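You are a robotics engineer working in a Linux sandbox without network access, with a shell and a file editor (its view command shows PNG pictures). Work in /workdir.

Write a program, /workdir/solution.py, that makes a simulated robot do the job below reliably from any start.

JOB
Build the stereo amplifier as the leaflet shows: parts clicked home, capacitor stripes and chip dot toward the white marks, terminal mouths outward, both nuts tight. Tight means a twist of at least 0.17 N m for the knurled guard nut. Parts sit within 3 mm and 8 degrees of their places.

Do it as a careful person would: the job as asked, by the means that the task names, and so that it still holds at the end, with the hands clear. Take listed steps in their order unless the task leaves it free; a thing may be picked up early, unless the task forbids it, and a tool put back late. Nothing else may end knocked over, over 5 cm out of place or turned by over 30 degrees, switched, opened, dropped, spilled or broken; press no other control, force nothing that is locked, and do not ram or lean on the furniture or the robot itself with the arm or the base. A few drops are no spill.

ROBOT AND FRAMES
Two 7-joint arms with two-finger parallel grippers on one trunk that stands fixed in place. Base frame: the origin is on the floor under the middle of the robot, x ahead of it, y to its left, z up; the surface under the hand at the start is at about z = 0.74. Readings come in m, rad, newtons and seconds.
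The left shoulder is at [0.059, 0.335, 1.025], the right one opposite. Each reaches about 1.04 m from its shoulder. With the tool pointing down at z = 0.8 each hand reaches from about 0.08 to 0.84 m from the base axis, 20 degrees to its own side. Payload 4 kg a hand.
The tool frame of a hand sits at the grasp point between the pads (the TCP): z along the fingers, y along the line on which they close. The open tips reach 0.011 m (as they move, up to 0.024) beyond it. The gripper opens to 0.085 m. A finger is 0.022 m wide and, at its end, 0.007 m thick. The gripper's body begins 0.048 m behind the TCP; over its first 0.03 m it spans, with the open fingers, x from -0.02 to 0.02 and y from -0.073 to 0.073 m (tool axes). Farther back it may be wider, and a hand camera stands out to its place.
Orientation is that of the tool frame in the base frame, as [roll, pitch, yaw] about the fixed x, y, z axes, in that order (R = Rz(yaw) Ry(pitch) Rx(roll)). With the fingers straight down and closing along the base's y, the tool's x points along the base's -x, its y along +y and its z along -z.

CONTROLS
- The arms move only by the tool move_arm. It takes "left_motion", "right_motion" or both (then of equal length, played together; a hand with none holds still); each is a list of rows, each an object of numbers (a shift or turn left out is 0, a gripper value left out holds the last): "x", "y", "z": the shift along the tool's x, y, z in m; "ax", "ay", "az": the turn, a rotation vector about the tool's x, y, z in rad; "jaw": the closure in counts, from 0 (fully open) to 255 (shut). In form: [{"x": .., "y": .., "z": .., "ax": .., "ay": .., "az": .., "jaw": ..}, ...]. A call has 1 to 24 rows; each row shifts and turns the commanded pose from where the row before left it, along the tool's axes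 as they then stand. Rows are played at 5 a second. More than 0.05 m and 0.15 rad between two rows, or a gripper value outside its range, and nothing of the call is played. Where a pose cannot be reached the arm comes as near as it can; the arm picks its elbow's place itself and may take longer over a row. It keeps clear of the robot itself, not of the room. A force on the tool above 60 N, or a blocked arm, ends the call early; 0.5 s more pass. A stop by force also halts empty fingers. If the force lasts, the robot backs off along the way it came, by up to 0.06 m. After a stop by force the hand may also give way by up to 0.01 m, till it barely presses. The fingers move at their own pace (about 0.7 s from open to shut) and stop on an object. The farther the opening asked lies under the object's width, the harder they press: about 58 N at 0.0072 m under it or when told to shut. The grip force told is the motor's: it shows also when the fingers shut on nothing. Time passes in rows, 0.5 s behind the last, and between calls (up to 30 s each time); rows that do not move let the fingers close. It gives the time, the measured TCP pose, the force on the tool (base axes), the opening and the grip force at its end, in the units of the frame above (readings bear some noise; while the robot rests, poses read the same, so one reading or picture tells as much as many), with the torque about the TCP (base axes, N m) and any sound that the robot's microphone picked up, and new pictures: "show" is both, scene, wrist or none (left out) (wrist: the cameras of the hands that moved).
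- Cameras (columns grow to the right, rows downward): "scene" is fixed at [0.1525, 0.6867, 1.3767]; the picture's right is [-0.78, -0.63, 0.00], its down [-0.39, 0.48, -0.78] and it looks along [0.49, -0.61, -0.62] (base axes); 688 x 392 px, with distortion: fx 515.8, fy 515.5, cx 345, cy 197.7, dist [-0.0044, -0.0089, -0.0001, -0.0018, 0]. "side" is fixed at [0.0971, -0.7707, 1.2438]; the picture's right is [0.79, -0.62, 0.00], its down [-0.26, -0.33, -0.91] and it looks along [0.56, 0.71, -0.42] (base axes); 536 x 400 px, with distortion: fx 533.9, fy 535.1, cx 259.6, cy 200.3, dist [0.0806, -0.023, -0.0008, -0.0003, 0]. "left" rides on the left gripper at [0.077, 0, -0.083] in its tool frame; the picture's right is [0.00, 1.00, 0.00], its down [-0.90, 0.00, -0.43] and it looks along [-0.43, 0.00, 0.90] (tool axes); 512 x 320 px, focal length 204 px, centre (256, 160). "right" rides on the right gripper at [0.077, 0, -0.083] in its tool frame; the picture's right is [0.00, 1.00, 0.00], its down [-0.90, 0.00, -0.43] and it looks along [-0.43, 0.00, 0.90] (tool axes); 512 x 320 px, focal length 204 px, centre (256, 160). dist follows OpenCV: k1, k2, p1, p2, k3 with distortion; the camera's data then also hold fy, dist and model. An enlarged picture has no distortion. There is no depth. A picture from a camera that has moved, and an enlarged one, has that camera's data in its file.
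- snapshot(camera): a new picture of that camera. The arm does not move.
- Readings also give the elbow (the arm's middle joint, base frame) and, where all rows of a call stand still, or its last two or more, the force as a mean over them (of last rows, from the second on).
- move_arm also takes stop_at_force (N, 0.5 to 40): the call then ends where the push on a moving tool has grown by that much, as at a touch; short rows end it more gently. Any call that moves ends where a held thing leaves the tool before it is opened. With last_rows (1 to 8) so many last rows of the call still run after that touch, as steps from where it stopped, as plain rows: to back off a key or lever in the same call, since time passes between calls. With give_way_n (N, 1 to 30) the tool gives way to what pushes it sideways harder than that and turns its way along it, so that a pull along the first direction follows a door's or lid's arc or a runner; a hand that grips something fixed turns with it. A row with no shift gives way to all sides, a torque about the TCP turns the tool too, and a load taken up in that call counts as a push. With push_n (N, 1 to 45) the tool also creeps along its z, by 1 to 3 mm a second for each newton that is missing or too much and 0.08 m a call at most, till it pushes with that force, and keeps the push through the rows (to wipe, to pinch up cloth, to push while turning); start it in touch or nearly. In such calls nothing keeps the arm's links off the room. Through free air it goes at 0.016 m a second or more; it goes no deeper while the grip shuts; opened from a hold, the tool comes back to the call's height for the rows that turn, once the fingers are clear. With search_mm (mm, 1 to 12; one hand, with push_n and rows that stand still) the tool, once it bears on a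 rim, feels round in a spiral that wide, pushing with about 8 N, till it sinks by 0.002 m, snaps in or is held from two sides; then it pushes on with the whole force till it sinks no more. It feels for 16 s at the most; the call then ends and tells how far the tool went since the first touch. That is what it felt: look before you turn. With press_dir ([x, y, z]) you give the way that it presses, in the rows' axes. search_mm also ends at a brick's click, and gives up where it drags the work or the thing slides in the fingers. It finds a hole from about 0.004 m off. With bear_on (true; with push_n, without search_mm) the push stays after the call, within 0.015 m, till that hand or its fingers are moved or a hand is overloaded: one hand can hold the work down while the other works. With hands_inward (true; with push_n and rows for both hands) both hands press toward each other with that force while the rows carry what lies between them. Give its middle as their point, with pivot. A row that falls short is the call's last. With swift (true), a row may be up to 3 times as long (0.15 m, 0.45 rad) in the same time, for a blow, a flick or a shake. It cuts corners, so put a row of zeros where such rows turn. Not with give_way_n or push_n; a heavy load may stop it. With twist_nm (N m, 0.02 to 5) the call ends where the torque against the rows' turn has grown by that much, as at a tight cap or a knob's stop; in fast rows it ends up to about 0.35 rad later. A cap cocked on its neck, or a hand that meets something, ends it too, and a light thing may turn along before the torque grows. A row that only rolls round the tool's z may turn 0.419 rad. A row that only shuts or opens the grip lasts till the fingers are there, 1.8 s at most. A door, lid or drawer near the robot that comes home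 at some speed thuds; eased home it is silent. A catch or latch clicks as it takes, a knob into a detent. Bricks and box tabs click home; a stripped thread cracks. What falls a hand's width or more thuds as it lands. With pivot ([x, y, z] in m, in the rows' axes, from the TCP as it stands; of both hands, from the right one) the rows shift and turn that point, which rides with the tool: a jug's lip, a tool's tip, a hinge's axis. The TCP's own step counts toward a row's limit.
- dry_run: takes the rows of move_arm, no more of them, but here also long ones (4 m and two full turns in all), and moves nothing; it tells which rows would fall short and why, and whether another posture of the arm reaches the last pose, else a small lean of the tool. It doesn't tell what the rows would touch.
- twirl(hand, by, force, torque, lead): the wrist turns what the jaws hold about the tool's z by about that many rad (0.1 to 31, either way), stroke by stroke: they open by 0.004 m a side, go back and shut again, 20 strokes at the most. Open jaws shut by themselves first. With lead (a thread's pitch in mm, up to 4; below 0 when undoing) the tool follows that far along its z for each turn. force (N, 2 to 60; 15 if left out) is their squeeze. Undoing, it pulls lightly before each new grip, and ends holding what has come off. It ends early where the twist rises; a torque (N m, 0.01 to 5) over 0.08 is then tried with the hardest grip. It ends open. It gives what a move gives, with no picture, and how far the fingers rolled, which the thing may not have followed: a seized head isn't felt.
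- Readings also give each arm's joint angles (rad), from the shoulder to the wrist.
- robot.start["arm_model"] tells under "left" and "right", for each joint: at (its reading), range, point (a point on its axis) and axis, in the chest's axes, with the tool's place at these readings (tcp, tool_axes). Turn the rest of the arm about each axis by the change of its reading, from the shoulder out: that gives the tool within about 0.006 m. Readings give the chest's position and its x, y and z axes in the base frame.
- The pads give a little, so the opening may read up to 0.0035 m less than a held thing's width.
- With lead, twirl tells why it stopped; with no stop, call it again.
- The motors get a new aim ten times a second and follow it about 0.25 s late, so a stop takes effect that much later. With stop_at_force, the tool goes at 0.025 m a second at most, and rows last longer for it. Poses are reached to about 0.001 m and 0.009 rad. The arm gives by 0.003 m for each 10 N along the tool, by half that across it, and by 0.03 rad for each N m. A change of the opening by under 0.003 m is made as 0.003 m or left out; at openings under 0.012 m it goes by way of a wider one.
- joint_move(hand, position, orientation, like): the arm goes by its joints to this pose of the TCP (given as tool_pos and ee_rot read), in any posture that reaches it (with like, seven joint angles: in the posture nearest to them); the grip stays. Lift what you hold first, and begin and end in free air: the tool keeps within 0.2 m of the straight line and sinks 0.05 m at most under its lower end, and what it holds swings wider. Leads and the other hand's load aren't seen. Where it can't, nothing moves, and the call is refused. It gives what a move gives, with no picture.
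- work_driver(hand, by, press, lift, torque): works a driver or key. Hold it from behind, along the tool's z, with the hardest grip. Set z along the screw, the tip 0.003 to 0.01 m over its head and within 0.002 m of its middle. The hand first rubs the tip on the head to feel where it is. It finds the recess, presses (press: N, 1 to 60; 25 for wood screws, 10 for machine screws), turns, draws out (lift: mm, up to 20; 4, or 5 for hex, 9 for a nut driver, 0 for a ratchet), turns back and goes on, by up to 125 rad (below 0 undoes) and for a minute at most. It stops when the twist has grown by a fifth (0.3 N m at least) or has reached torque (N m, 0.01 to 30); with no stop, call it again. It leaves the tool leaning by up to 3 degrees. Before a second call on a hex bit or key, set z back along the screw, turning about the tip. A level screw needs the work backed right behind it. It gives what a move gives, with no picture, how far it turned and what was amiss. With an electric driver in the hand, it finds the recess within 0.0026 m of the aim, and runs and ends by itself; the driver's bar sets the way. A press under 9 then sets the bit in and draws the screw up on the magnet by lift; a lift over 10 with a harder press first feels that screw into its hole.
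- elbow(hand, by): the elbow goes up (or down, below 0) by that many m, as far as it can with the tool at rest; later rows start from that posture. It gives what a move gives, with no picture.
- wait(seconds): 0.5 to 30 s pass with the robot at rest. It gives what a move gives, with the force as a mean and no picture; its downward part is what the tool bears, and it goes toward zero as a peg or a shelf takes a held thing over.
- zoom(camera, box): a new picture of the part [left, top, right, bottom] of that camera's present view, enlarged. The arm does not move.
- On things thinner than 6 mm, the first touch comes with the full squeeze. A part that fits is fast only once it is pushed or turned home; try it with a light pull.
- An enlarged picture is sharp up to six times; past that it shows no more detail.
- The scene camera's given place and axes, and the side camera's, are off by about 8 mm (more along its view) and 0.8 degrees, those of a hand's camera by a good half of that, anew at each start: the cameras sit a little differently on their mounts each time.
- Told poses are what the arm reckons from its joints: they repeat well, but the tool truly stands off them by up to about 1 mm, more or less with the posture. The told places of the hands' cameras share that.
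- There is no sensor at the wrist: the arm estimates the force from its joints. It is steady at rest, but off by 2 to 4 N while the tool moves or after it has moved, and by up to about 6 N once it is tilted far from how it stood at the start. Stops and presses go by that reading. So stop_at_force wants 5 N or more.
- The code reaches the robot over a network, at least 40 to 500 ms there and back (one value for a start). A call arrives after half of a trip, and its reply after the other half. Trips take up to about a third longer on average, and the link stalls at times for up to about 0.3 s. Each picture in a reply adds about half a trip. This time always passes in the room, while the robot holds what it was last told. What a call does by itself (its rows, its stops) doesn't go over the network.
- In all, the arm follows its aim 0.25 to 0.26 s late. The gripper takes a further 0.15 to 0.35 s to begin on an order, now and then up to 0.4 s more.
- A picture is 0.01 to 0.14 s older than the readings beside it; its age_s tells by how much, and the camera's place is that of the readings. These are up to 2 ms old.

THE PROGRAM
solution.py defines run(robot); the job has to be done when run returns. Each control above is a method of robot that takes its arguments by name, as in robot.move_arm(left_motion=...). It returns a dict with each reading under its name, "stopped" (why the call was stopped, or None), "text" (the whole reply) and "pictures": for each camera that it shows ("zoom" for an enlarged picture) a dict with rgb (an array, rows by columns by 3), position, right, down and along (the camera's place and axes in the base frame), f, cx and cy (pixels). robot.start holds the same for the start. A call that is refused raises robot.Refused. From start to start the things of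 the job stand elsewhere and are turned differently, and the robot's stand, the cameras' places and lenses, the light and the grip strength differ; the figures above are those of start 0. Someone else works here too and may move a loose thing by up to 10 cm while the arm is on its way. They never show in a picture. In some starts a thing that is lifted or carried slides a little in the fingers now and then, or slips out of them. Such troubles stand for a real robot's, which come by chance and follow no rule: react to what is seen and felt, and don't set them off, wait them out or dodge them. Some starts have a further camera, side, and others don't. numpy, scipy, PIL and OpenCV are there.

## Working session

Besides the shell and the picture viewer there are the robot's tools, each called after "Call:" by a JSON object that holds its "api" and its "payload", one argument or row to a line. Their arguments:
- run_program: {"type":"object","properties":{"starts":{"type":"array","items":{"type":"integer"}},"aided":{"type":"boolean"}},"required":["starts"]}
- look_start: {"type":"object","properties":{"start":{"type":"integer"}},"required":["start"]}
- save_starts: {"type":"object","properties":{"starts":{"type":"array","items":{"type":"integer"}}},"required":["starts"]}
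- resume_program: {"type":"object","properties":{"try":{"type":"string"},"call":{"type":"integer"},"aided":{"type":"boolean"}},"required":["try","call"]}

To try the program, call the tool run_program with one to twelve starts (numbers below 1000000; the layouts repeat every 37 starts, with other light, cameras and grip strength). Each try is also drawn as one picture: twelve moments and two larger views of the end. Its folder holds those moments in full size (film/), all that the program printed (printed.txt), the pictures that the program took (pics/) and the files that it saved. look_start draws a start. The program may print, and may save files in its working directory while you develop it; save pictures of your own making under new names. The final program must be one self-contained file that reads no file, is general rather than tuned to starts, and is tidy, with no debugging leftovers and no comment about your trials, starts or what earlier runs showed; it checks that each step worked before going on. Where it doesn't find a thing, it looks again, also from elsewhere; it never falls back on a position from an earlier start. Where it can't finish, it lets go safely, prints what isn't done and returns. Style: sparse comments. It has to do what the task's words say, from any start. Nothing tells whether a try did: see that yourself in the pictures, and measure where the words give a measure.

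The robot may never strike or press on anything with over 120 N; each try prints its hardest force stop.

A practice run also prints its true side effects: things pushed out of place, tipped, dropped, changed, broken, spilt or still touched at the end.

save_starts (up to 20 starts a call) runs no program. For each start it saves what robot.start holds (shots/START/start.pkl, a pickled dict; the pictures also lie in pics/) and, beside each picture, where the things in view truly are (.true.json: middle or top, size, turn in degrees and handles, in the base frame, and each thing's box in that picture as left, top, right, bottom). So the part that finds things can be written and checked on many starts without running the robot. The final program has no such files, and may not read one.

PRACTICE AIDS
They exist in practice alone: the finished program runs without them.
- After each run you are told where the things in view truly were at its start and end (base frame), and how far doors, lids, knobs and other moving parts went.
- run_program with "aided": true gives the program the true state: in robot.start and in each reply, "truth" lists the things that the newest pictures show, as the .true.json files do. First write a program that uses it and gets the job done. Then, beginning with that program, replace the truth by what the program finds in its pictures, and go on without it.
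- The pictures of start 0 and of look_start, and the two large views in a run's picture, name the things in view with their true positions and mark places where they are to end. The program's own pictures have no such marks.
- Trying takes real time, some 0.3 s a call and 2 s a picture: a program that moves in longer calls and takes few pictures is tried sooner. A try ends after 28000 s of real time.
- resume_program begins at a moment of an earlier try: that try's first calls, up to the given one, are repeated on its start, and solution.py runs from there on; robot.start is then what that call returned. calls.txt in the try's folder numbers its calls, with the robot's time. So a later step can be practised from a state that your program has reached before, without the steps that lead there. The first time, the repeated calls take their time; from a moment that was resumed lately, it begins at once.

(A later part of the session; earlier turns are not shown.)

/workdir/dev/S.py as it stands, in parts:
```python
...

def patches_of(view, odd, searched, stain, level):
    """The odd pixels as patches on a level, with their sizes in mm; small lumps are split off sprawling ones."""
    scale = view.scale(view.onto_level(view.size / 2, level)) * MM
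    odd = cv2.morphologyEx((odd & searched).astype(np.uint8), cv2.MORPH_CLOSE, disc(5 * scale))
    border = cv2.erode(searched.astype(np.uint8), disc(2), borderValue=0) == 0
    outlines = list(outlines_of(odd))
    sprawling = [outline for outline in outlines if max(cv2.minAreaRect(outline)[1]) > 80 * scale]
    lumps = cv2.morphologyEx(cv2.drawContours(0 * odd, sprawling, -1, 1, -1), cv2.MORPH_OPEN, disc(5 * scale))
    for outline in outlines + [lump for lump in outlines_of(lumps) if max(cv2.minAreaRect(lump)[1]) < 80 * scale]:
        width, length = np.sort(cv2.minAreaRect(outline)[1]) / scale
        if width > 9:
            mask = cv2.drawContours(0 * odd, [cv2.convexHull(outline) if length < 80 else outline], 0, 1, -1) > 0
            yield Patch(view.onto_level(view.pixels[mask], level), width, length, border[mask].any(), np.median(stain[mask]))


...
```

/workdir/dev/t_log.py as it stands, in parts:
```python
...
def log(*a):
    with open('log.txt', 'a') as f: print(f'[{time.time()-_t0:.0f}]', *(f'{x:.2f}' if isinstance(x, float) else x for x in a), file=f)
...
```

Call:
{"api": "run_program", "payload": {
  "starts": [54,79,89,55,56,57,58,59,60,61,62,63]
}}

```text
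start 54: the program ran to its end; ended at 2055 s after 1193 calls; force stops 0; side effects: none; picture: runs/022_start54/film.png
truly, at the start (base frame, m): amplifier chassis middle [0.571, 0.0, 0.787], turned -90.0 degrees; spacer sleeve middle [0.581, -0.336, 0.769], turned 174.0 degrees; spacer sleeve middle [0.554, -0.294, 0.769], turned -176.0 degrees; heat sink middle [0.459, 0.245, 0.756], turned -66.0 degrees; guard plate middle [0.706, 0.0, 0.762], turned -90.0 degrees; amplifier chip middle [0.52, 0.352, 0.754], turned -151.0 degrees; relay middle [0.735, 0.321, 0.756], turned -103.0 degrees; blade fuse middle [0.454, 0.402, 0.743], turned -163.0 degrees; smoothing capacitor middle [0.739, 0.187, 0.759], turned -118.0 degrees; output choke middle [0.537, 0.184, 0.755], turned 174.0 degrees; terminal block middle [0.499, -0.22, 0.755], turned -174.0 degrees; small tone knob middle [0.405, -0.15, 0.748], turned 112.0 degrees; knurled guard nut middle [0.772, -0.257, 0.746], turned 169.0 degrees; smoothing capacitor middle [0.514, 0.227, 0.759], turned 82.0 degrees; output choke middle [0.739, 0.411, 0.747], turned 79.0 degrees; terminal block middle [0.692, -0.15, 0.755], turned -122.0 degrees
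truly, at the end (base frame, m): amplifier chassis middle [0.571, 0.0, 0.787], turned -90.0 degrees; spacer sleeve middle [0.619, -0.143, 0.789], turned -68.0 degrees; spacer sleeve middle [0.619, 0.051, 0.789], turned -38.0 degrees; heat sink middle [0.619, -0.047, 0.794], turned -90.0 degrees; guard plate middle [0.619, -0.047, 0.812], turned -90.0 degrees; amplifier chip middle [0.619, -0.046, 0.777], turned -90.0 degrees; relay middle [0.571, -0.045, 0.778], turned 90.0 degrees; blade fuse middle [0.571, 0.039, 0.778], turned 91.0 degrees; smoothing capacitor middle [0.619, -0.107, 0.787], turned -90.0 degrees; output choke middle [0.571, -0.003, 0.777], turned 90.0 degrees; terminal block middle [0.521, -0.135, 0.779], turned -90.0 degrees; small tone knob middle [0.521, 0.029, 0.783], turned -144.0 degrees; knurled guard nut middle [0.619, -0.143, 0.821], turned -104.0 degrees; smoothing capacitor middle [0.619, 0.015, 0.787], turned -90.0 degrees; output choke middle [0.571, -0.087, 0.777], turned -90.0 degrees; terminal block middle [0.571, -0.135, 0.779], turned -90.0 degrees
doubts []

start 79: the program ran to its end; ended at 2119 s after 1126 calls; force stops 0; side effects: none; picture: runs/022_start79/film.png
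truly, at the start (base frame, m): amplifier chassis middle [0.571, 0.15, 0.787], turned -90.0 degrees; spacer sleeve middle [0.356, -0.075, 0.761], turned 143.0 degrees; spacer sleeve middle [0.602, -0.242, 0.761], turned 104.0 degrees; heat sink middle [0.43, 0.58, 0.751], turned 50.0 degrees; guard plate middle [0.706, 0.15, 0.762], turned -90.0 degrees; amplifier chip middle [0.456, 0.108, 0.748], turned 121.0 degrees; relay middle [0.722, 0.511, 0.756], turned -81.0 degrees; blade fuse middle [0.638, 0.461, 0.751], turned -36.0 degrees; smoothing capacitor middle [0.654, 0.37, 0.759], turned -149.0 degrees; output choke middle [0.642, 0.555, 0.747], turned 116.0 degrees; terminal block middle [0.432, 0.01, 0.747], turned -58.0 degrees; small tone knob middle [0.722, -0.132, 0.756], turned -99.0 degrees; knurled guard nut middle [0.639, -0.341, 0.746], turned 14.0 degrees; smoothing capacitor middle [0.593, 0.534, 0.755], turned 124.0 degrees; output choke middle [0.506, 0.392, 0.755], turned -163.0 degrees; terminal block middle [0.605, -0.297, 0.747], turned 59.0 degrees
truly, at the end (base frame, m): amplifier chassis middle [0.571, 0.15, 0.787], turned -90.0 degrees; spacer sleeve middle [0.619, 0.2, 0.789], turned 160.0 degrees; spacer sleeve middle [0.618, 0.007, 0.789], turned 27.0 degrees; heat sink middle [0.619, 0.104, 0.794], turned 90.0 degrees; guard plate middle [0.619, 0.103, 0.812], turned -90.0 degrees; amplifier chip middle [0.619, 0.103, 0.777], turned -90.0 degrees; relay middle [0.571, 0.105, 0.778], turned 90.0 degrees; blade fuse middle [0.571, 0.188, 0.778], turned 89.0 degrees; smoothing capacitor middle [0.619, 0.164, 0.787], turned -91.0 degrees; output choke middle [0.571, 0.062, 0.777], turned 90.0 degrees; terminal block middle [0.57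, 0.015, 0.779], turned -90.0 degrees; small tone knob middle [0.521, 0.129, 0.783], turned 13.0 degrees; knurled guard nut middle [0.618, 0.006, 0.821], turned 57.0 degrees; smoothing capacitor middle [0.619, 0.042, 0.787], turned -90.0 degrees; output choke middle [0.571, 0.147, 0.777], turned 0.0 degrees; terminal block middle [0.52, 0.015, 0.779], turned -90.0 degrees
doubts []

start 89: the program ran to its end; ended at 1980 s after 1239 calls; force stops 0; side effects: none; picture: runs/022_start89/film.png
truly, at the start (base frame, m): amplifier chassis middle [0.571, -0.05, 0.787], turned -90.0 degrees; spacer sleeve middle [0.613, -0.282, 0.769], turned -157.0 degrees; spacer sleeve middle [0.594, -0.483, 0.761], turned -115.0 degrees; heat sink middle [0.686, 0.183, 0.759], turned -20.0 degrees; guard plate middle [0.706, -0.05, 0.762], turned -90.0 degrees; amplifier chip middle [0.701, 0.087, 0.754], turned 94.0 degrees; relay middle [0.466, 0.165, 0.752], turned 34.0 degrees; blade fuse middle [0.64, 0.317, 0.751], turned -132.0 degrees; smoothing capacitor middle [0.68, 0.374, 0.751], turned 5.0 degrees; output choke middle [0.626, 0.266, 0.755], turned 89.0 degrees; terminal block middle [0.778, -0.343, 0.747], turned -85.0 degrees; small tone knob middle [0.575, -0.331, 0.756], turned 171.0 degrees; knurled guard nut middle [0.454, -0.334, 0.746], turned 1.0 degrees; smoothing capacitor middle [0.5, 0.402, 0.751], turned -139.0 degrees; output choke middle [0.597, 0.365, 0.747], turned -64.0 degrees; terminal block middle [0.656, -0.48, 0.747], turned -96.0 degrees
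truly, at the end (base frame, m): amplifier chassis middle [0.57, -0.05, 0.787], turned -90.0 degrees; spacer sleeve middle [0.618, 0.001, 0.789], turned -63.0 degrees; spacer sleeve middle [0.617, -0.193, 0.789], turned -13.0 degrees; heat sink middle [0.618, -0.096, 0.794], turned -91.0 degrees; guard plate middle [0.617, -0.095, 0.812], turned -90.0 degrees; amplifier chip middle [0.618, -0.096, 0.777], turned -90.0 degrees; relay middle [0.57, -0.095, 0.778], turned 90.0 degrees; blade fuse middle [0.57, -0.011, 0.778], turned 89.0 degrees; smoothing capacitor middle [0.618, -0.035, 0.787], turned -90.0 degrees; output choke middle [0.57, -0.053, 0.777], turned -90.0 degrees; terminal block middle [0.569, -0.185, 0.779], turned -90.0 degrees; small tone knob middle [0.52, -0.071, 0.783], turned -20.0 degrees; knurled guard nut middle [0.617, -0.193, 0.821], turned 98.0 degrees; smoothing capacitor middle [0.618, -0.157, 0.787], turned -92.0 degrees; output choke middle [0.57, -0.137, 0.777], turned 0.0 degrees; terminal block middle [0.519, -0.185, 0.779], turned -90.0 degrees
doubts []

start 55: the program ran to its end; ended at 1779 s after 1052 calls; force stops 0; side effects: none; picture: runs/022_start55/film.png
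truly, at the start (base frame, m): amplifier chassis middle [0.571, 0.05, 0.787], turned -90.0 degrees; spacer sleeve middle [0.703, -0.094, 0.769], turned -56.0 degrees; spacer sleeve middle [0.735, -0.285, 0.769], turned 130.0 degrees; heat sink middle [0.336, 0.374, 0.751], turned 14.0 degrees; guard plate middle [0.706, 0.05, 0.762], turned -90.0 degrees; amplifier chip middle [0.667, 0.297, 0.754], turned -10.0 degrees; relay middle [0.635, 0.321, 0.756], turned -98.0 degrees; blade fuse middle [0.524, 0.34, 0.751], turned 165.0 degrees; smoothing capacitor middle [0.355, 0.21, 0.751], turned 33.0 degrees; output choke middle [0.725, 0.342, 0.755], turned 44.0 degrees; terminal block middle [0.352, -0.076, 0.747], turned -94.0 degrees; small tone knob middle [0.547, -0.164, 0.756], turned -164.0 degrees; knurled guard nut middle [0.569, -0.279, 0.754], turned 149.0 degrees; smoothing capacitor middle [0.484, 0.301, 0.759], turned -18.0 degrees; output choke middle [0.601, 0.261, 0.755], turned -105.0 degrees; terminal block middle [0.48, -0.25, 0.755], turned -180.0 degrees
truly, at the end (base frame, m): amplifier chassis middle [0.571, 0.05, 0.787], turned -90.0 degrees; spacer sleeve middle [0.619, 0.101, 0.789], turned 9.0 degrees; spacer sleeve middle [0.62, -0.093, 0.789], turned -69.0 degrees; heat sink middle [0.62, 0.004, 0.794], turned 90.0 degrees; guard plate middle [0.619, 0.004, 0.812], turned -90.0 degrees; amplifier chip middle [0.619, 0.004, 0.777], turned -90.0 degrees; relay middle [0.571, 0.005, 0.778], turned -90.0 degrees; blade fuse middle [0.571, 0.089, 0.778], turned 90.0 degrees; smoothing capacitor middle [0.619, 0.065, 0.787], turned -91.0 degrees; output choke middle [0.572, -0.037, 0.777], turned 0.0 degrees; terminal block middle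 [0.572, -0.085, 0.779], turned -90.0 degrees; small tone knob middle [0.521, 0.079, 0.783], turned -4.0 degrees; knurled guard nut middle [0.62, -0.093, 0.821], turned 91.0 degrees; smoothing capacitor middle [0.62, -0.057, 0.787], turned -89.0 degrees; output choke middle [0.571, 0.047, 0.777], turned 0.0 degrees; terminal block middle [0.522, -0.085, 0.779], turned -90.0 degrees
doubts []

start 56: the program ran to its end; ended at 1913 s after 1056 calls; force stops 0; side effects: none; picture: runs/022_start56/film.png
truly, at the start (base frame, m): amplifier chassis middle [0.571, -0.05, 0.787], turned -90.0 degrees; spacer sleeve middle [0.41, -0.22, 0.761], turned -176.0 degrees; spacer sleeve middle [0.688, -0.438, 0.761], turned -108.0 degrees; heat sink middle [0.48, 0.334, 0.756], turned -31.0 degrees; guard plate middle [0.706, -0.05, 0.762], turned -90.0 degrees; amplifier chip middle [0.718, 0.168, 0.754], turned -82.0 degrees; relay middle [0.621, 0.207, 0.756], turned -144.0 degrees; blade fuse middle [0.47, 0.149, 0.748], turned -26.0 degrees; smoothing capacitor middle [0.717, 0.36, 0.751], turned -67.0 degrees; output choke middle [0.772, 0.286, 0.747], turned -126.0 degrees; terminal block middle [0.445, -0.169, 0.747], turned -179.0 degrees; small tone knob middle [0.781, -0.287, 0.748], turned 89.0 degrees; knurled guard nut middle [0.562, -0.286, 0.754], turned -75.0 degrees; smoothing capacitor middle [0.623, 0.335, 0.755], turned 117.0 degrees; output choke middle [0.535, 0.131, 0.755], turned -99.0 degrees; terminal block middle [0.61, -0.239, 0.755], turned -26.0 degrees
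truly, at the end (base frame, m): amplifier chassis middle [0.571, -0.05, 0.787], turned -90.0 degrees; spacer sleeve middle [0.62, 0.002, 0.789], turned 58.0 degrees; spacer sleeve middle [0.619, -0.193, 0.789], turned -11.0 degrees; heat sink middle [0.62, -0.096, 0.794], turned 90.0 degrees; guard plate middle [0.619, -0.095, 0.812], turned -90.0 degrees; amplifier chip middle [0.619, -0.096, 0.777], turned -90.0 degrees; relay middle [0.571, -0.095, 0.778], turned -90.0 degrees; blade fuse middle [0.571, -0.01, 0.778], turned 90.0 degrees; smoothing capacitor middle [0.619, -0.157, 0.787], turned -90.0 degrees; output choke middle [0.571, -0.137, 0.777], turned -90.0 degrees; terminal block middle [0.521, -0.185, 0.779], turned -90.0 degrees; small tone knob middle [0.521, -0.021, 0.783], turned 148.0 degrees; knurled guard nut middle [0.619, -0.193, 0.821], turned -126.0 degrees; smoothing capacitor middle [0.619, -0.035, 0.787], turned -90.0 degrees; output choke middle [0.571, -0.053, 0.777], turned -90.0 degrees; terminal block middle [0.571, -0.185, 0.779], turned -90.0 degrees
doubts []

start 57: the program ran to its end; ended at 2581 s after 1401 calls; force stops 0; side effects: none; picture: runs/022_start57/film.png
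truly, at the start (base frame, m): amplifier chassis middle [0.582, 0.088, 0.787], turned -90.0 degrees; spacer sleeve middle [0.556, -0.124, 0.769], turned -155.0 degrees; spacer sleeve middle [0.6, -0.132, 0.769], turned -119.0 degrees; heat sink middle [0.549, 0.297, 0.759], turned -170.0 degrees; guard plate middle [0.717, 0.088, 0.762], turned -90.0 degrees; amplifier chip middle [0.756, 0.426, 0.754], turned -78.0 degrees; relay middle [0.425, 0.172, 0.748], turned -158.0 degrees; blade fuse middle [0.582, 0.422, 0.751], turned -113.0 degrees; smoothing capacitor middle [0.716, 0.27, 0.759], turned -99.0 degrees; output choke middle [0.839, 0.355, 0.747], turned -134.0 degrees; terminal block middle [0.455, 0.015, 0.747], turned -131.0 degrees; small tone knob middle [0.44, -0.029, 0.748], turned 27.0 degrees; knurled guard nut middle [0.531, -0.23, 0.754], turned 162.0 degrees; smoothing capacitor middle [0.635, 0.352, 0.759], turned -58.0 degrees; output choke middle [0.433, 0.46, 0.747], turned 61.0 degrees; terminal block middle [0.829, -0.292, 0.747], turned 142.0 degrees
truly, at the end (base frame, m): amplifier chassis middle [0.577, 0.087, 0.787], turned -92.0 degrees; spacer sleeve middle [0.62, -0.058, 0.789], turned -147.0 degrees; spacer sleeve middle [0.627, 0.137, 0.789], turned 159.0 degrees; heat sink middle [0.623, 0.039, 0.794], turned 88.0 degrees; guard plate middle [0.623, 0.039, 0.812], turned -92.0 degrees; relay middle [0.575, 0.042, 0.778], turned 87.0 degrees; blade fuse middle [0.578, 0.126, 0.778], turned 88.0 degrees; smoothing capacitor middle [0.625, 0.1, 0.787], turned -92.0 degrees; output choke middle [0.577, 0.084, 0.777], turned -2.0 degrees; terminal block middle [0.572, -0.048, 0.779], turned -92.0 degrees; small tone knob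 middle [0.528, 0.118, 0.783], turned 103.0 degrees; knurled guard nut middle [0.62, -0.058, 0.821], turned -177.0 degrees; smoothing capacitor middle [0.621, -0.022, 0.787], turned -92.0 degrees; output choke middle [0.574, 0.0, 0.777], turned -2.0 degrees; terminal block middle [0.522, -0.046, 0.779], turned -92.0 degrees; small tone knob middle [0.526, 0.068, 0.783], turned -145.0 degrees
doubts []

start 58: the program ran to its end; ended at 2185 s after 1353 calls; force stops 0; side effects: none; picture: runs/022_start58/film.png
truly, at the start (base frame, m): amplifier chassis middle [0.571, 0.1, 0.787], turned -90.0 degrees; spacer sleeve middle [0.448, -0.315, 0.761], turned -174.0 degrees; spacer sleeve middle [0.655, -0.161, 0.769], turned -108.0 degrees; heat sink middle [0.458, 0.488, 0.751], turned -126.0 degrees; guard plate middle [0.706, 0.1, 0.762], turned -90.0 degrees; amplifier chip middle [0.604, 0.387, 0.754], turned -57.0 degrees; relay middle [0.603, 0.483, 0.751], turned 112.0 degrees; blade fuse middle [0.453, 0.15, 0.743], turned -169.0 degrees; smoothing capacitor middle [0.718, 0.291, 0.759], turned -14.0 degrees; output choke middle [0.632, 0.323, 0.755], turned 76.0 degrees; terminal block middle [0.628, -0.292, 0.749], turned -112.0 degrees; small tone knob middle [0.596, -0.093, 0.756], turned -89.0 degrees; knurled guard nut middle [0.374, -0.066, 0.746], turned 20.0 degrees; smoothing capacitor middle [0.67, 0.522, 0.751], turned -153.0 degrees; output choke middle [0.67, 0.318, 0.755], turned -148.0 degrees; terminal block middle [0.716, -0.036, 0.755], turned -53.0 degrees
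truly, at the end (base frame, m): amplifier chassis middle [0.571, 0.1, 0.787], turned -90.0 degrees; spacer sleeve middle [0.619, -0.043, 0.789], turned -67.0 degrees; spacer sleeve middle [0.62, 0.151, 0.789], turned 143.0 degrees; heat sink middle [0.619, 0.054, 0.794], turned -90.0 degrees; guard plate middle [0.619, 0.054, 0.812], turned 90.0 degrees; amplifier chip middle [0.619, 0.054, 0.776], turned -90.0 degrees; relay middle [0.571, 0.055, 0.778], turned 90.0 degrees; blade fuse middle [0.571, 0.139, 0.778], turned 89.0 degrees; smoothing capacitor middle [0.619, 0.115, 0.787], turned -90.0 degrees; output choke middle [0.571, 0.097, 0.777], turned 0.0 degrees; terminal block middle [0.521, -0.035, 0.779], turned -90.0 degrees; small tone knob middle [0.521, 0.129, 0.783], turned -74.0 degrees; knurled guard nut middle [0.619, -0.043, 0.821], turned 114.0 degrees; smoothing capacitor middle [0.619, -0.007, 0.787], turned -89.0 degrees; output choke middle [0.571, 0.013, 0.777], turned 0.0 degrees; terminal block middle [0.571, -0.035, 0.779], turned -90.0 degrees
doubts []

start 59: the program ran to its end; ended at 2157 s after 1091 calls; force stops 0; side effects: none; picture: runs/022_start59/film.png
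truly, at the start (base frame, m): amplifier chassis middle [0.621, 0.15, 0.787], turned -90.0 degrees; spacer sleeve middle [0.579, -0.189, 0.769], turned -113.0 degrees; spacer sleeve middle [0.553, -0.035, 0.769], turned 31.0 degrees; heat sink middle [0.52, 0.392, 0.758], turned 129.0 degrees; guard plate middle [0.756, 0.15, 0.762], turned -90.0 degrees; amplifier chip middle [0.401, 0.272, 0.746], turned -41.0 degrees; relay middle [0.671, 0.333, 0.756], turned 3.0 degrees; blade fuse middle [0.578, 0.433, 0.751], turned -64.0 degrees; smoothing capacitor middle [0.589, 0.503, 0.759], turned -66.0 degrees; output choke middle [0.654, 0.385, 0.755], turned 168.0 degrees; terminal block middle [0.579, -0.098, 0.755], turned 149.0 degrees; small tone knob middle [0.928, -0.094, 0.748], turned 28.0 degrees; knurled guard nut middle [0.529, -0.13, 0.754], turned -86.0 degrees; smoothing capacitor middle [0.618, 0.336, 0.759], turned -69.0 degrees; output choke middle [0.791, 0.374, 0.755], turned 118.0 degrees; terminal block middle [0.66, -0.251, 0.747], turned -151.0 degrees
truly, at the end (base frame, m): amplifier chassis middle [0.621, 0.15, 0.787], turned -90.0 degrees; spacer sleeve middle [0.669, 0.201, 0.789], turned -177.0 degrees; heat sink middle [0.668, 0.104, 0.794], turned -90.0 degrees; guard plate middle [0.669, 0.105, 0.812], turned -90.0 degrees; amplifier chip middle [0.669, 0.104, 0.777], turned -90.0 degrees; relay middle [0.621, 0.105, 0.778], turned -90.0 degrees; blade fuse middle [0.621, 0.189, 0.778], turned 90.0 degrees; smoothing capacitor middle [0.669, 0.043, 0.787], turned -91.0 degrees; output choke middle [0.621, 0.147, 0.777], turned 0.0 degrees; terminal block middle [0.621, 0.015, 0.779], turned -90.0 degrees; small tone knob middle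 [0.571, 0.129, 0.783], turned 39.0 degrees; knurled guard nut middle [0.669, 0.007, 0.821], turned 25.0 degrees; smoothing capacitor middle [0.669, 0.165, 0.787], turned -90.0 degrees; output choke middle [0.621, 0.063, 0.777], turned 0.0 degrees; terminal block middle [0.571, 0.015, 0.779], turned -90.0 degrees; small tone knob middle [0.571, 0.179, 0.783], turned -33.0 degrees
doubts []

start 60: the program ran to its end; ended at 1934 s after 1055 calls; force stops 0; side effects: none; picture: runs/022_start60/film.png
truly, at the start (base frame, m): amplifier chassis middle [0.571, -0.05, 0.787], turned -90.0 degrees; spacer sleeve middle [0.742, -0.192, 0.769], turned 178.0 degrees; spacer sleeve middle [0.582, -0.46, 0.761], turned -115.0 degrees; heat sink middle [0.469, 0.316, 0.758], turned 116.0 degrees; guard plate middle [0.706, -0.05, 0.762], turned -90.0 degrees; amplifier chip middle [0.446, 0.126, 0.746], turned 125.0 degrees; relay middle [0.599, 0.402, 0.748], turned -2.0 degrees; blade fuse middle [0.659, 0.155, 0.751], turned -42.0 degrees; smoothing capacitor middle [0.814, 0.212, 0.751], turned -146.0 degrees; output choke middle [0.736, 0.137, 0.755], turned 140.0 degrees; terminal block middle [0.477, -0.26, 0.755], turned 174.0 degrees; small tone knob middle [0.665, -0.359, 0.756], turned -143.0 degrees; knurled guard nut middle [0.72, -0.342, 0.754], turned 3.0 degrees; smoothing capacitor middle [0.555, 0.2, 0.759], turned 42.0 degrees; output choke middle [0.561, 0.25, 0.755], turned 149.0 degrees; terminal block middle [0.552, -0.397, 0.755], turned 11.0 degrees
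truly, at the end (base frame, m): amplifier chassis middle [0.567, -0.05, 0.787], turned -92.0 degrees; spacer sleeve middle [0.616, 0.0, 0.789], turned 168.0 degrees; heat sink middle [0.613, -0.097, 0.794], turned 89.0 degrees; guard plate middle [0.614, -0.097, 0.812], turned -92.0 degrees; amplifier chip middle [0.614, -0.097, 0.777], turned -91.0 degrees; relay middle [0.566, -0.095, 0.778], turned -91.0 degrees; blade fuse middle [0.568, -0.011, 0.778], turned 89.0 degrees; smoothing capacitor middle [0.612, -0.158, 0.787], turned -92.0 degrees; output choke middle [0.567, -0.053, 0.777], turned 89.0 degrees; terminal block middle [0.563, -0.185, 0.779], turned -92.0 degrees; small tone knob middle [0.516, -0.069, 0.783], turned -49.0 degrees; knurled guard nut middle [0.611, -0.194, 0.821], turned 77.0 degrees; smoothing capacitor middle [0.615, -0.036, 0.787], turned -91.0 degrees; output choke middle [0.564, -0.137, 0.777], turned -91.0 degrees; terminal block middle [0.513, -0.183, 0.779], turned -91.0 degrees; small tone knob middle [0.518, -0.019, 0.783], turned 105.0 degrees
doubts []

start 61: the program ran to its end; ended at 2395 s after 1189 calls; force stops 0; side effects: none; picture: runs/022_start61/film.png
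truly, at the start (base frame, m): amplifier chassis middle [0.621, 0.0, 0.787], turned -90.0 degrees; spacer sleeve middle [0.499, -0.057, 0.761], turned -88.0 degrees; spacer sleeve middle [0.838, -0.327, 0.761], turned 55.0 degrees; heat sink middle [0.477, 0.199, 0.751], turned 31.0 degrees; guard plate middle [0.756, 0.0, 0.762], turned -90.0 degrees; amplifier chip middle [0.512, 0.414, 0.746], turned -168.0 degrees; relay middle [0.497, 0.072, 0.748], turned -28.0 degrees; blade fuse middle [0.766, 0.282, 0.751], turned 42.0 degrees; smoothing capacitor middle [0.444, 0.416, 0.751], turned 15.0 degrees; output choke middle [0.65, 0.44, 0.747], turned 131.0 degrees; terminal block middle [0.699, -0.295, 0.755], turned -168.0 degrees; small tone knob middle [0.768, -0.358, 0.756], turned 75.0 degrees; knurled guard nut middle [0.616, -0.431, 0.746], turned -85.0 degrees; smoothing capacitor middle [0.628, 0.218, 0.759], turned 133.0 degrees; output choke middle [0.559, 0.198, 0.755], turned 150.0 degrees; terminal block middle [0.819, -0.442, 0.747], turned 73.0 degrees
truly, at the end (base frame, m): amplifier chassis middle [0.621, 0.001, 0.787], turned -90.0 degrees; spacer sleeve middle [0.67, 0.052, 0.789], turned -89.0 degrees; spacer sleeve middle [0.669, -0.142, 0.789], turned 158.0 degrees; heat sink middle [0.669, -0.045, 0.794], turned 90.0 degrees; guard plate middle [0.669, -0.045, 0.812], turned -90.0 degrees; amplifier chip middle [0.669, -0.045, 0.777], turned -90.0 degrees; relay middle [0.621, -0.044, 0.778], turned -90.0 degrees; blade fuse middle [0.621, 0.039, 0.778], turned 91.0 degrees; smoothing capacitor middle [0.669, -0.106, 0.787], turned -89.0 degrees; output choke middle [0.621, -0.086, 0.777], turned 0.0 degrees; terminal block middle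 [0.621, -0.134, 0.779], turned -90.0 degrees; small tone knob middle [0.571, -0.02, 0.783], turned 170.0 degrees; knurled guard nut middle [0.669, -0.142, 0.821], turned 3.0 degrees; smoothing capacitor middle [0.669, 0.016, 0.787], turned -89.0 degrees; output choke middle [0.622, -0.002, 0.777], turned -180.0 degrees; terminal block middle [0.571, -0.134, 0.779], turned -90.0 degrees
doubts []

start 62: the program ran to its end; ended at 2249 s after 1193 calls; force stops 0; side effects: none; picture: runs/022_start62/film.png
truly, at the start (base frame, m): amplifier chassis middle [0.571, 0.1, 0.787], turned -90.0 degrees; spacer sleeve middle [0.419, -0.058, 0.761], turned 156.0 degrees; spacer sleeve middle [0.629, -0.309, 0.761], turned 115.0 degrees; heat sink middle [0.421, 0.341, 0.751], turned 159.0 degrees; guard plate middle [0.706, 0.1, 0.762], turned -90.0 degrees; amplifier chip middle [0.45, 0.272, 0.746], turned -4.0 degrees; relay middle [0.698, 0.351, 0.756], turned -149.0 degrees; blade fuse middle [0.516, 0.318, 0.751], turned 74.0 degrees; smoothing capacitor middle [0.641, 0.502, 0.751], turned 89.0 degrees; output choke middle [0.705, 0.242, 0.755], turned -76.0 degrees; terminal block middle [0.542, -0.221, 0.755], turned -3.0 degrees; small tone knob middle [0.653, -0.195, 0.756], turned -111.0 degrees; knurled guard nut middle [0.528, -0.3, 0.746], turned 134.0 degrees; smoothing capacitor middle [0.723, 0.482, 0.756], turned 62.0 degrees; output choke middle [0.562, 0.448, 0.755], turned -66.0 degrees; terminal block middle [0.709, -0.056, 0.755], turned -123.0 degrees
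truly, at the end (base frame, m): amplifier chassis middle [0.567, 0.099, 0.787], turned -92.0 degrees; spacer sleeve middle [0.617, 0.149, 0.789], turned -18.0 degrees; spacer sleeve middle [0.611, -0.046, 0.789], turned -149.0 degrees; heat sink middle [0.614, 0.051, 0.794], turned -92.0 degrees; guard plate middle [0.614, 0.052, 0.812], turned 88.0 degrees; amplifier chip middle [0.614, 0.052, 0.777], turned -92.0 degrees; relay middle [0.566, 0.054, 0.778], turned -92.0 degrees; blade fuse middle [0.568, 0.138, 0.778], turned 88.0 degrees; smoothing capacitor middle [0.612, -0.009, 0.787], turned -92.0 degrees; output choke middle [0.567, 0.096, 0.777], turned 179.0 degrees; terminal block middle [0.514, -0.035, 0.779], turned -92.0 degrees; small tone knob middle [0.518, 0.129, 0.783], turned -95.0 degrees; knurled guard nut middle [0.611, -0.045, 0.821], turned 20.0 degrees; smoothing capacitor middle [0.616, 0.113, 0.787], turned -90.0 degrees; output choke middle [0.565, 0.012, 0.777], turned 89.0 degrees; terminal block middle [0.564, -0.036, 0.779], turned -92.0 degrees
doubts []

start 63: the program ran to its end; ended at 2471 s after 1339 calls; force stops 0; side effects: none; picture: runs/022_start63/film.png
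truly, at the start (base frame, m): amplifier chassis middle [0.621, 0.0, 0.787], turned -90.0 degrees; spacer sleeve middle [0.763, -0.335, 0.769], turned -146.0 degrees; spacer sleeve middle [0.841, -0.337, 0.761], turned -16.0 degrees; heat sink middle [0.506, 0.193, 0.756], turned -6.0 degrees; guard plate middle [0.756, 0.0, 0.762], turned -90.0 degrees; amplifier chip middle [0.481, 0.375, 0.746], turned -153.0 degrees; relay middle [0.695, 0.313, 0.756], turned 33.0 degrees; blade fuse middle [0.498, 0.253, 0.743], turned 104.0 degrees; smoothing capacitor middle [0.649, 0.377, 0.757], turned 116.0 degrees; output choke middle [0.604, 0.254, 0.755], turned 8.0 degrees; terminal block middle [0.636, -0.387, 0.749], turned -62.0 degrees; small tone knob middle [0.611, -0.253, 0.756], turned -5.0 degrees; knurled guard nut middle [0.554, -0.19, 0.754], turned -88.0 degrees; smoothing capacitor middle [0.507, 0.095, 0.753], turned -177.0 degrees; output choke middle [0.705, 0.405, 0.747], turned -38.0 degrees; terminal block middle [0.703, -0.449, 0.747], turned 36.0 degrees
truly, at the end (base frame, m): amplifier chassis middle [0.617, -0.002, 0.787], turned -91.0 degrees; spacer sleeve middle [0.666, 0.048, 0.789], turned -86.0 degrees; spacer sleeve middle [0.663, -0.146, 0.789], turned 53.0 degrees; heat sink middle [0.664, -0.049, 0.794], turned -91.0 degrees; guard plate middle [0.665, -0.049, 0.812], turned -91.0 degrees; amplifier chip middle [0.664, -0.049, 0.777], turned -91.0 degrees; relay middle [0.616, -0.047, 0.778], turned 89.0 degrees; blade fuse middle [0.618, 0.037, 0.778], turned 89.0 degrees; smoothing capacitor middle [0.663, -0.11, 0.787], turned -90.0 degrees; output choke middle [0.617, -0.005, 0.777], turned -1.0 degrees; terminal block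 middle [0.615, -0.137, 0.779], turned -91.0 degrees; small tone knob middle [0.567, 0.028, 0.783], turned 140.0 degrees; knurled guard nut middle [0.666, 0.048, 0.821], turned 138.0 degrees; smoothing capacitor middle [0.665, 0.012, 0.787], turned -90.0 degrees; output choke middle [0.616, -0.089, 0.777], turned -1.0 degrees; terminal block middle [0.565, -0.136, 0.779], turned -91.0 degrees
doubts []
```

```bash
cd /workdir
cd dev; cat > drag.py <<'E'
"""drag.py RUN: what happened between two board sightings that differ"""
import glob,re,sys,numpy as np
for f in sorted(glob.glob(f'/workdir/runs/{sys.argv[1]}_start*/log.txt')):
    last=None; buf=[]
    for l in open(f):
        s=re.sub(r' +',' ',l.strip()).replace('[ ','['); w=s.split()
        if len(w)<2: continue
        if w[1]=='board' and float(w[2])>.5:
            v=[np.array(x.split(),float) for x in re.findall(r'\[([^\]]*)\]',s)[1:]]; cur=np.r_[v[0][:2],v[1][2]*2]
            if last is not None and np.abs(cur-last).max()>2.6:
                print(f[14:25],cur-last); print('   '+'\n   '.join(buf[-9:]))
            last=cur; buf=[]
        elif w[1]=='REFIND':
            v=np.array(re.findall(r'\[([^\]]*)\]',s)[-1].split(),float); print(f[14:25],'REFIND',v[[0,1,5]]); print('   '+'\n   '.join(buf[-9:])); last=None; buf=[]
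        elif w[1] in ('==','touch','searched','TROUBLE','press','pressed','twirl','SLIP') or w[1]=='push' and 'search' in s: buf.append(s[:200].replace('the left tool went since the first touch','went').replace('the right tool went since the first touch','went'))
E
python3 drag.py 022 | cut -c1-190; ls ../runs/022_start57/film
```

```text
022_start57 REFIND [-0.2  0.2 -0. ]
   [673] press left [0.5 -0.5 8.4]
   [688] pressed True [-1.3 0.6 1.9]
022_start57 [ 1.8 -2.9 -0.2]
   [797] touch [0.4 -1.2 1.2] rim 3.80 [1.5 1.6 2.7]
   [816] == PLAN terminal right 60 -30 4.59 True [249.1 -332.5 -21.1] [-50. -89.4 2. ]
   [836] SLIP right [233.3 -321. 41.7] 10.80 20.00 stopped in row 2 (right hand): the held thing left the tool; the commanded pose is now the measured one
   [836] TROUBLE Gone the part slipped out [233.3 -321. 41.7]
   [871] == PLAN terminal right 50 -40 3.17 False [234.5 -319. -18.9] [-215. 47.2 -18.2]
   [918] == PLAN terminal right 50 -40 4.35 True [-208. 40.8 -17.1] [-50. -89.4 2. ]
022_start57 REFIND [ 0.3  0.2 -0. ]
   [1075] touch [0.4 -0.6 2.8] rim 3.80 [-3. 5.1 0.6]
   [1097] push 10 {'search_mm': 3} [-85.8 -94. 31.8] F [-3.1 4.7 8.4] went: [-0.0091, -0.004, -0.002]
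   [1106] searched False [-10.9 -2.7 0.4]
   [1108] TROUBLE Trouble the terminal doesn't go in [-87.3 -91.7 43.6]
022_start57 REFIND [-7.1 -0.6 -1.9]
   [1192] touch [-0.4 -0.2 3.7] rim 3.80 [0.5 1.3 2.7]
   [1230] push 10 {'search_mm': 3} [-77.7 -87.1 31.9] F [2.4 0.4 10.3] went: [-0.0099, 0.0023, 0.0]
   [1243] searched False [-9.6 3.1 1.4]
   [1251] TROUBLE Shifted the board isn't where it was [-66.8 -91.1 43.5]
022_start60 [-5.7  1.2 -1.4]
   [1019] touch [0.9 0.4 2.7] rim 3.80 [-1.5 -0.7 0.9]
   [1049] push 10 {'search_mm': 3} [-9.6 -39.4 35.6] F [0.5 -1.4 7.1] went: [-0.0079, 0.0016, 0.0]
   [1057] searched False [-6.8 2. 3. ]
022_start60 REFIND [-6.   1.  -1.3]
   [1151] press right [0.3 -0. 3.6]
   [1162] pressed True [0.5 -0.1 2.7]
022_start62 [-4.  -1.6 -1.6]
   [1459] touch [-0.2 -0.1 2.8] rim 17.00 [-0.5 -2. -0.2]
   [1521] push 10 {'search_mm': 3} [43.2 -1.4 60.4] F [1. -1.5 6.7] went: [-0.0048, -0.0018, -0.0009]
   [1534] searched True [-5.2 -2.2 1.6]
022_start62 REFIND [-4.5 -1.5 -1.4]
   
022_start63 REFIND [-5.2 -2.  -0.9]
   [1848] touch [-0.1 -0.4 3.3] rim 3.80 [2. -0.9 1.3]
   [1877] push 10 {'search_mm': 3} [42. -76.4 37.5] F [3. -1. 8.1] went: [-0.0054, 0.0002, -0.0035] | stops so far: 3 | stopped in row 6 (right hand): it sank and bea
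   [1886] searched True [-5.5 -0.4 -0.1]
022_start79 [-2.9 -0.1 -0.4]
   [654] press left [0.6 -0.4 5.1]
   [671] pressed True [-0.8 -0.1 0.9]
   [678] == PLAN chip right -40 50 4.30 False [-114.9 4.3 -18.9] [-210. 0. -28.]
   [763] == PLAN chip left 0 0 1.80 True [-209.3 -0.4 -21. ] [48. 0. 2.6]
   [778] TROUBLE Gone the chip isn't where it was [-209.2 -1.3 49.5]
   [796] == PLAN chip right -10 -10 2.16 True [-236.2 80.3 -21.6] [48. 0. 2.6]
022_start89 REFIND [-0.3  0.8 -0.1]
   [1357] press right [0.4 -0.4 3.6]
   [1370] pressed True [0.6 -0.3 2.4]
022_start89 REFIND [-0.8  0.9 -0.2]
   [1467] touch [-0.5 -0. 3.4] rim 3.80 [1.1 0.3 -0.3]
   [1486] push 10 {'search_mm': 3} [47.6 -72.7 40.6] F [3.9 0.8 7.2] went: [-0.0014, -0.0015, -0.0002] | stopped in row 6 (right hand): it sank and bears again, or is
   [1497] searched True [-1.9 -1.9 1.2]
00_0s.png
01_51s.png
02_131s.png
03_209s.png
04_401s.png
05_626s.png
06_865s.png
07_1068s.png
08_1461s.png
09_1800s.png
10_2427s.png
11_2581s.png
```

View /workdir/runs/022_start57/film.png

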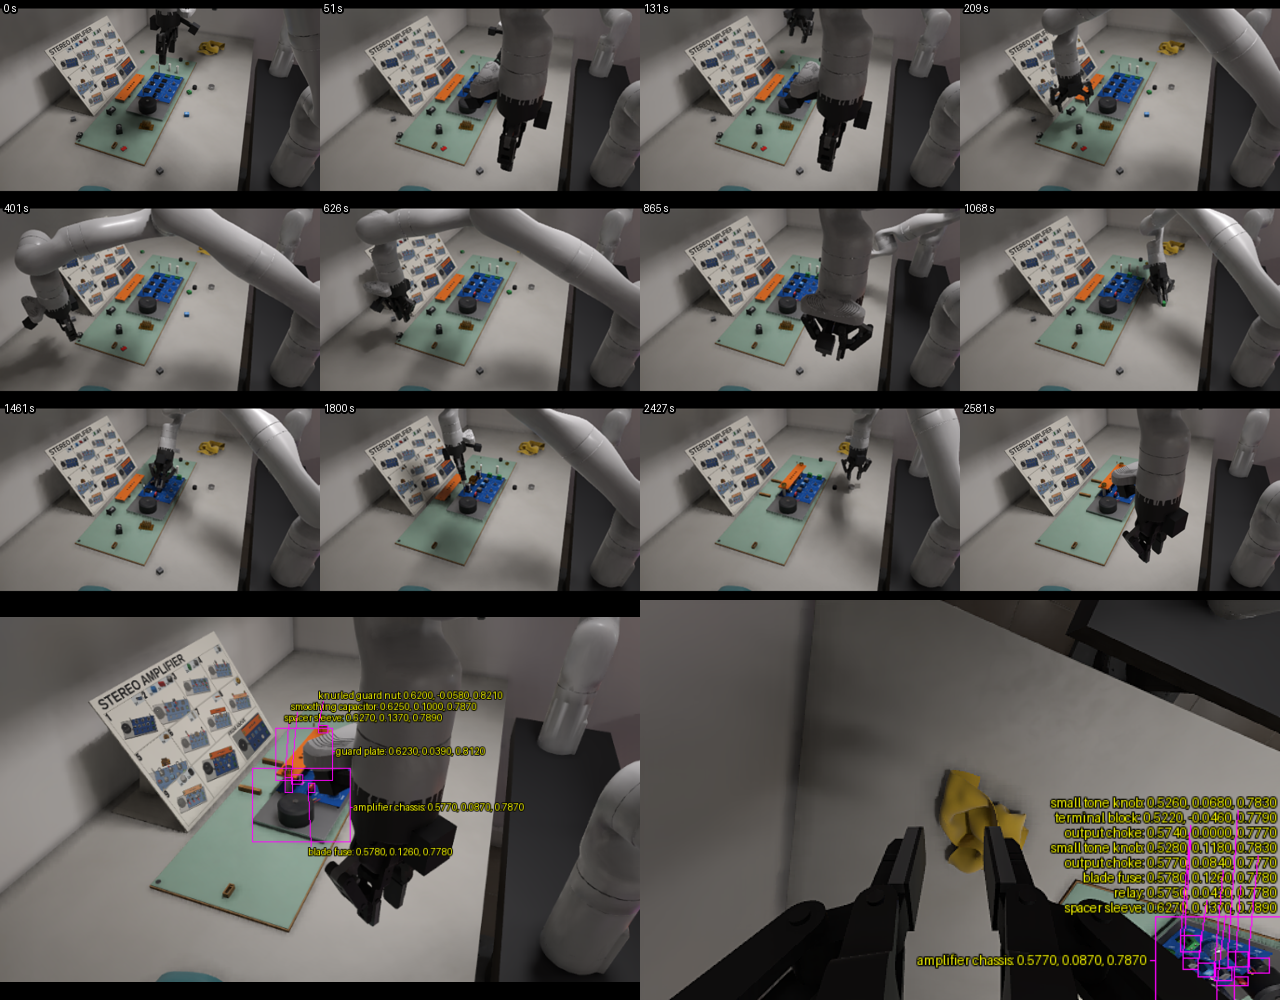

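```bash
cd /workdir/dev; cat > q.py <<'E'
import glob,re,numpy as np
rows=[]
for f in sorted(glob.glob('/workdir/runs/02[0-2]_start*/log.txt')):
    L=[re.sub(r' +',' ',l.strip()).replace('[ ','[') for l in open(f)]
    for i,s in enumerate(L):
        w=s.split()
        if len(w)<2: continue
        if w[1]=='==': kind=w[3][:5]; lean=w[-10] if 0 else [x for x in w if re.fullmatch(r'-?\d+',x)][1]
        if w[1]=='touch': t=np.array(re.findall(r'\[([^\]]*)\]',s)[1].split(),float); rim=float(s.split('rim')[1].split()[0])
        if w[1]=='push' and 'search' in s:
            m=re.search(r'touch: \[([^\]]*)\]',s); went=np.array(m[1].split(','),float)*1e3 if m else np.zeros(3)
            why=s.split('hand):')[-1][:14] if 'hand):' in s else '-'
        if w[1]=='searched':
            e=np.array(re.findall(r'\[([^\]]*)\]',s)[1].split(),float)
            nxt=[x for x in L[i+1:i+12] if ' pushed' in x][:1]
            rows.append(f'{kind} {lean} t{t[2]-rim:+.1f} {w[2][0]} d{np.hypot(*(e-t)[:2]):.1f} h{e[2]-rim:+.1f} {why[1:5]} {nxt[0].split()[2][0] if nxt else ""}')
for k,r in enumerate(sorted(rows)): print(r.ljust(42),end='\n' if k%4==3 else '')
E
python3 q.py; echo; grep -h -E "TROUBLE|leant|FOLLOW" ../runs/022*/log.txt | sed -E 's/^\[[0-9]+\] //; s/\[.*//' | sort | uniq -c | sort -rn; grep -h "stops so far" ../runs/022*/log.txt | grep -o "stops so far: [0-9]*[^|]*" | sort | uniq -c; grep -h "  went" ../runs/022*/log.txt | awk '{s=$NF; a[int((s+3)*2.5)]++} END{for(k=0;k<15;k++) printf "%.1f:%d ", k/2.5-3, a[k]}'; grep -c UNWIND ../runs/022*/log.txt | cut -d: -f2 | tr '\n' ' '
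```

```text
capac -30 t+0.1 T d2.1 h-1.8 it s F       capac -30 t+0.5 T d2.8 h-2.6 it s T       capac -30 t-0.1 F d6.6 h-0.2  F           capac -30 t-0.3 F d8.4 h-0.1 it s F       
capac -30 t-0.4 T d2.4 h-2.6 it s T       capac -30 t-0.5 T d0.9 h-3.4 it s T       capac -30 t-0.6 F d12.2 h-0.7 it s F      capac -30 t-0.9 T d4.4 h-2.6  F           
capac -30 t-1.1 T d1.5 h-1.7 it s F       capac -40 t-0.5 T d5.4 h-3.9 it s T       capac 50 t-0.1 T d3.8 h-3.9 it s T        chip 0 t-0.4 T d3.1 h-3.7 it s F          
choke 0 t-1.2 T d1.4 h-1.1 it s T         choke 10 t-0.6 T d1.1 h-0.7 it s T        choke 10 t-0.7 T d0.5 h-0.8 it s F        choke 10 t-1.0 T d0.6 h-0.8 it s F        
choke 10 t-1.1 F d7.9 h-0.8  F            fuse -50 t+0.1 T d4.8 h-6.2  F            fuse 10 t-2.2 T d3.6 h-3.5 it s F         fuse 50 t-2.2 F d10.2 h-8.1 it s F        
guard 0 t+0.1 T d2.9 h-16.3 it s F        guard 0 t-14.2 T d5.4 h-15.4  F           guard 10 t+2.0 T d1.4 h-14.7 it s F       guard 10 t-1.3 T d1.3 h-17.8  F           
guard 10 t-1.4 T d6.9 h-19.1  F           guard 10 t-7.8 T d2.7 h-17.0 it s F       guard 10 t-7.9 T d2.7 h-17.2 it s F       guard 10 t-8.0 T d3.0 h-17.3 it s F       
guard 20 t-0.1 T d2.6 h-17.1 it s F       guard 20 t-0.7 T d3.6 h-17.8 it s F       heat -10 t+0.6 T d1.7 h-11.3  F           heat 0 t-6.8 T d1.5 h-7.1 it s F          
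heat 0 t-7.9 T d0.7 h-7.7  F              heat 20 t+0.6 T d0.9 h-11.3 it s F        nut 0 t+0.0 T d2.9 h-7.7 it s F           nut 0 t+0.3 T d2.1 h-7.7 it s F           
nut 0 t+0.3 T d2.6 h-7.3 it s F           nut 0 t-0.1 T d2.4 h-7.4 it s F           nut 0 t-0.1 T d3.2 h-7.8 it s F           nut 0 t-0.7 T d2.1 h-8.1 it s F           
nut 0 t-0.8 T d5.8 h-8.5 it s F           nut 0 t-0.9 T d1.5 h-8.7 it s F           nut 0 t-0.9 T d3.2 h-8.7 it s F           nut 0 t-0.9 T d5.2 h-7.9 it s F           
nut 0 t-1.3 T d3.1 h-9.4 it s F           nut 0 t-1.4 T d2.1 h-9.0 it s F           nut 0 t-1.4 T d3.5 h-9.1 it s F           nut 0 t-1.4 T d6.2 h-7.7 it s F           
nut 0 t-1.5 T d2.0 h-8.9 it s F           nut 0 t-1.5 T d3.7 h-8.7 it s F           nut 0 t-1.6 T d2.4 h-9.2 it s F           nut 0 t-1.6 T d3.2 h-10.1 it s F          
nut 0 t-1.6 T d4.0 h-9.0 it s F           nut 0 t-1.9 T d3.0 h-9.5 it s F           nut 0 t-1.9 T d4.3 h-9.6 it s F           nut 0 t-2.1 T d1.3 h-8.5 it s F           
nut 0 t-2.2 T d2.3 h-9.8 it s F           nut 0 t-2.2 T d3.7 h-9.4 it s F           relay 0 t+0.0 T d1.7 h-0.2 it s T         relay 0 t+3.1 T d1.8 h+0.8 it s F         
relay 0 t-0.6 T d2.0 h-2.4 it s F         relay 40 t-0.5 T d1.7 h-1.8 it s T        sleev -40 t+0.6 F d0.9 h-12.5 it s F      sleev -40 t+0.7 F d1.7 h-10.2 it s F      
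sleev -40 t-0.5 F d1.4 h-13.0 it s F      sleev -40 t-5.9 T d8.1 h-23.8 it s F      sleev 0 t+0.6 T d3.5 h-58.7 it s F        sleev 0 t-0.6 T d2.8 h-59.6 it s F        
sleev 0 t-1.8 T d1.8 h-59.1 it s F        sleev 0 t-18.1 T d2.4 h-60.4 it s F       sleev 0 t-2.8 T d6.1 h-43.0 it s F        sleev 10 t+1.6 T d3.2 h-57.4 it s F       
sleev 10 t+2.5 T d2.5 h-56.1 it s F       sleev 10 t-0.5 T d3.4 h-59.0 it s F       sleev 10 t-0.7 T d3.1 h-59.0 it s F       sleev 10 t-1.0 T d1.7 h-59.0 it s F       
sleev 20 t-3.7 T d3.4 h-62.6 it s F       termi -30 t+0.3 T d1.0 h-2.5 it s F       termi -30 t-0.2 T d1.7 h-2.7 it s F       termi -30 t-0.5 T d3.8 h-3.7 it s F       
termi -40 t+0.0 T d1.6 h-2.5 it s F       termi -40 t+0.5 F d3.4 h-0.6  F           termi -40 t+0.6 T d1.8 h-0.4 it s F       termi -40 t+0.7 T d3.6 h-2.2 it s T       
termi -40 t+0.8 T d2.3 h-2.2 it s F       termi -40 t-0.4 T d1.5 h-1.4 it s F       termi -40 t-0.8 T d4.1 h-4.9  T           termi -40 t-1.0 F d11.5 h-3.4  F          
termi -40 t-1.1 F d10.6 h-3.0  F          termi -40 t-1.1 F d10.6 h-3.7  F          termi -40 t-1.1 T d2.8 h-2.4 it s F       termi 0 t+0.0 T d4.3 h-3.1 it s T         
termi 0 t-0.1 T d3.1 h-3.5 it s T         termi 50 t-0.1 F d9.8 h-2.4  F            termi 50 t-0.7 T d2.0 h-2.5 it s T        termi 50 t-0.9 T d0.4 h-2.2 it s T        
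termi 50 t-1.2 T d2.1 h-3.9 it s T        tone -10 t-1.3 T d0.5 h-9.1 it s T        tone 0 t+0.2 T d2.8 h-9.4 it s T          tone 0 t-0.3 T d3.8 h-10.0 it s T         
tone 0 t-0.5 T d1.6 h-8.9 it s T          tone 0 t-0.6 T d0.9 h-9.4 it s T          tone 0 t-0.6 T d1.1 h-8.6 it s T          tone 0 t-0.6 T d1.6 h-9.0 it s T          
tone 0 t-0.7 T d1.3 h-9.5 it s T          tone 0 t-0.8 T d2.4 h-10.6 it s T         tone 0 t-0.9 T d3.8 h-10.8 it s T         tone 0 t-1.0 T d0.9 h-9.6 it s T          
tone 0 t-1.4 T d0.0 h-9.2 it s T          tone 0 t-1.4 T d0.6 h-9.2 it s T          tone 0 t-1.4 T d1.4 h-9.8 it s T          tone 0 t-1.6 T d0.6 h-9.4 it s T          
tone 0 t-1.8 T d0.2 h-9.5 it s T          tone 0 t-1.8 T d1.2 h-10.2 it s T         tone 0 t-1.9 T d0.3 h-9.2 it s T          tone 0 t-2.3 T d0.3 h-10.0 it s T         
tone 10 t+0.0 T d1.5 h-8.9 it s T         tone 10 t+0.9 T d2.6 h-9.0 it s T         tone 10 t-1.9 T d0.6 h-9.8 it s T         tone 20 t+1.3 T d1.5 h-7.2 it s T         
volum 0 t+0.0 T d0.3 h-7.7 it s T         volum 0 t+0.2 T d1.2 h-8.8 it s F         volum 0 t-0.4 T d2.0 h-9.0 it s F         volum 0 t-1.3 T d0.3 h-9.4 it s F         
volum 0 t-1.6 T d0.1 h-9.1 it s F         volum 0 t-1.9 T d1.6 h-9.9 it s T         volum 10 t-0.9 T d0.9 h-9.4 it s F        volum 20 t-1.4 T d0.8 h-9.2 it s T        

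      9 TROUBLE Gone the part slipped out 
      5 TROUBLE Gone the fingers didn't close on the fuse as they should 
      3 TROUBLE Gone the fuse isn't where it was 
      2 TROUBLE OutOfReach the left hand didn't get where it should 
      2 FOLLOW 
      1 TROUBLE Trouble the terminal sits askew 
      1 TROUBLE Trouble the terminal doesn't go in 
      1 TROUBLE Trouble the fuse sits askew 
      1 TROUBLE Shifted the board isn't where it was 
      1 TROUBLE Gone the tone knob has been drawn out 
      1 TROUBLE Gone the fingers didn't close on the terminal as they should 
      1 TROUBLE Gone the chip isn't where it was 
      1 TROUBLE Gone the capacitor isn't where it was 
      5 stops so far: 1
      1 stops so far: 1 
      6 stops so far: 2
      1 stops so far: 2 
     53 stops so far: 3
     10 stops so far: 3 
-3.0:0 -2.6:0 -2.2:0 -1.8:0 -1.4:5 -1.0:32 -0.6:244 -0.2:926 0.2:536 0.6:98 1.0:23 1.4:0 1.8:0 2.2:0 2.6:0 4 6 2 5 3 1 1 2 4 4 5 2 
```

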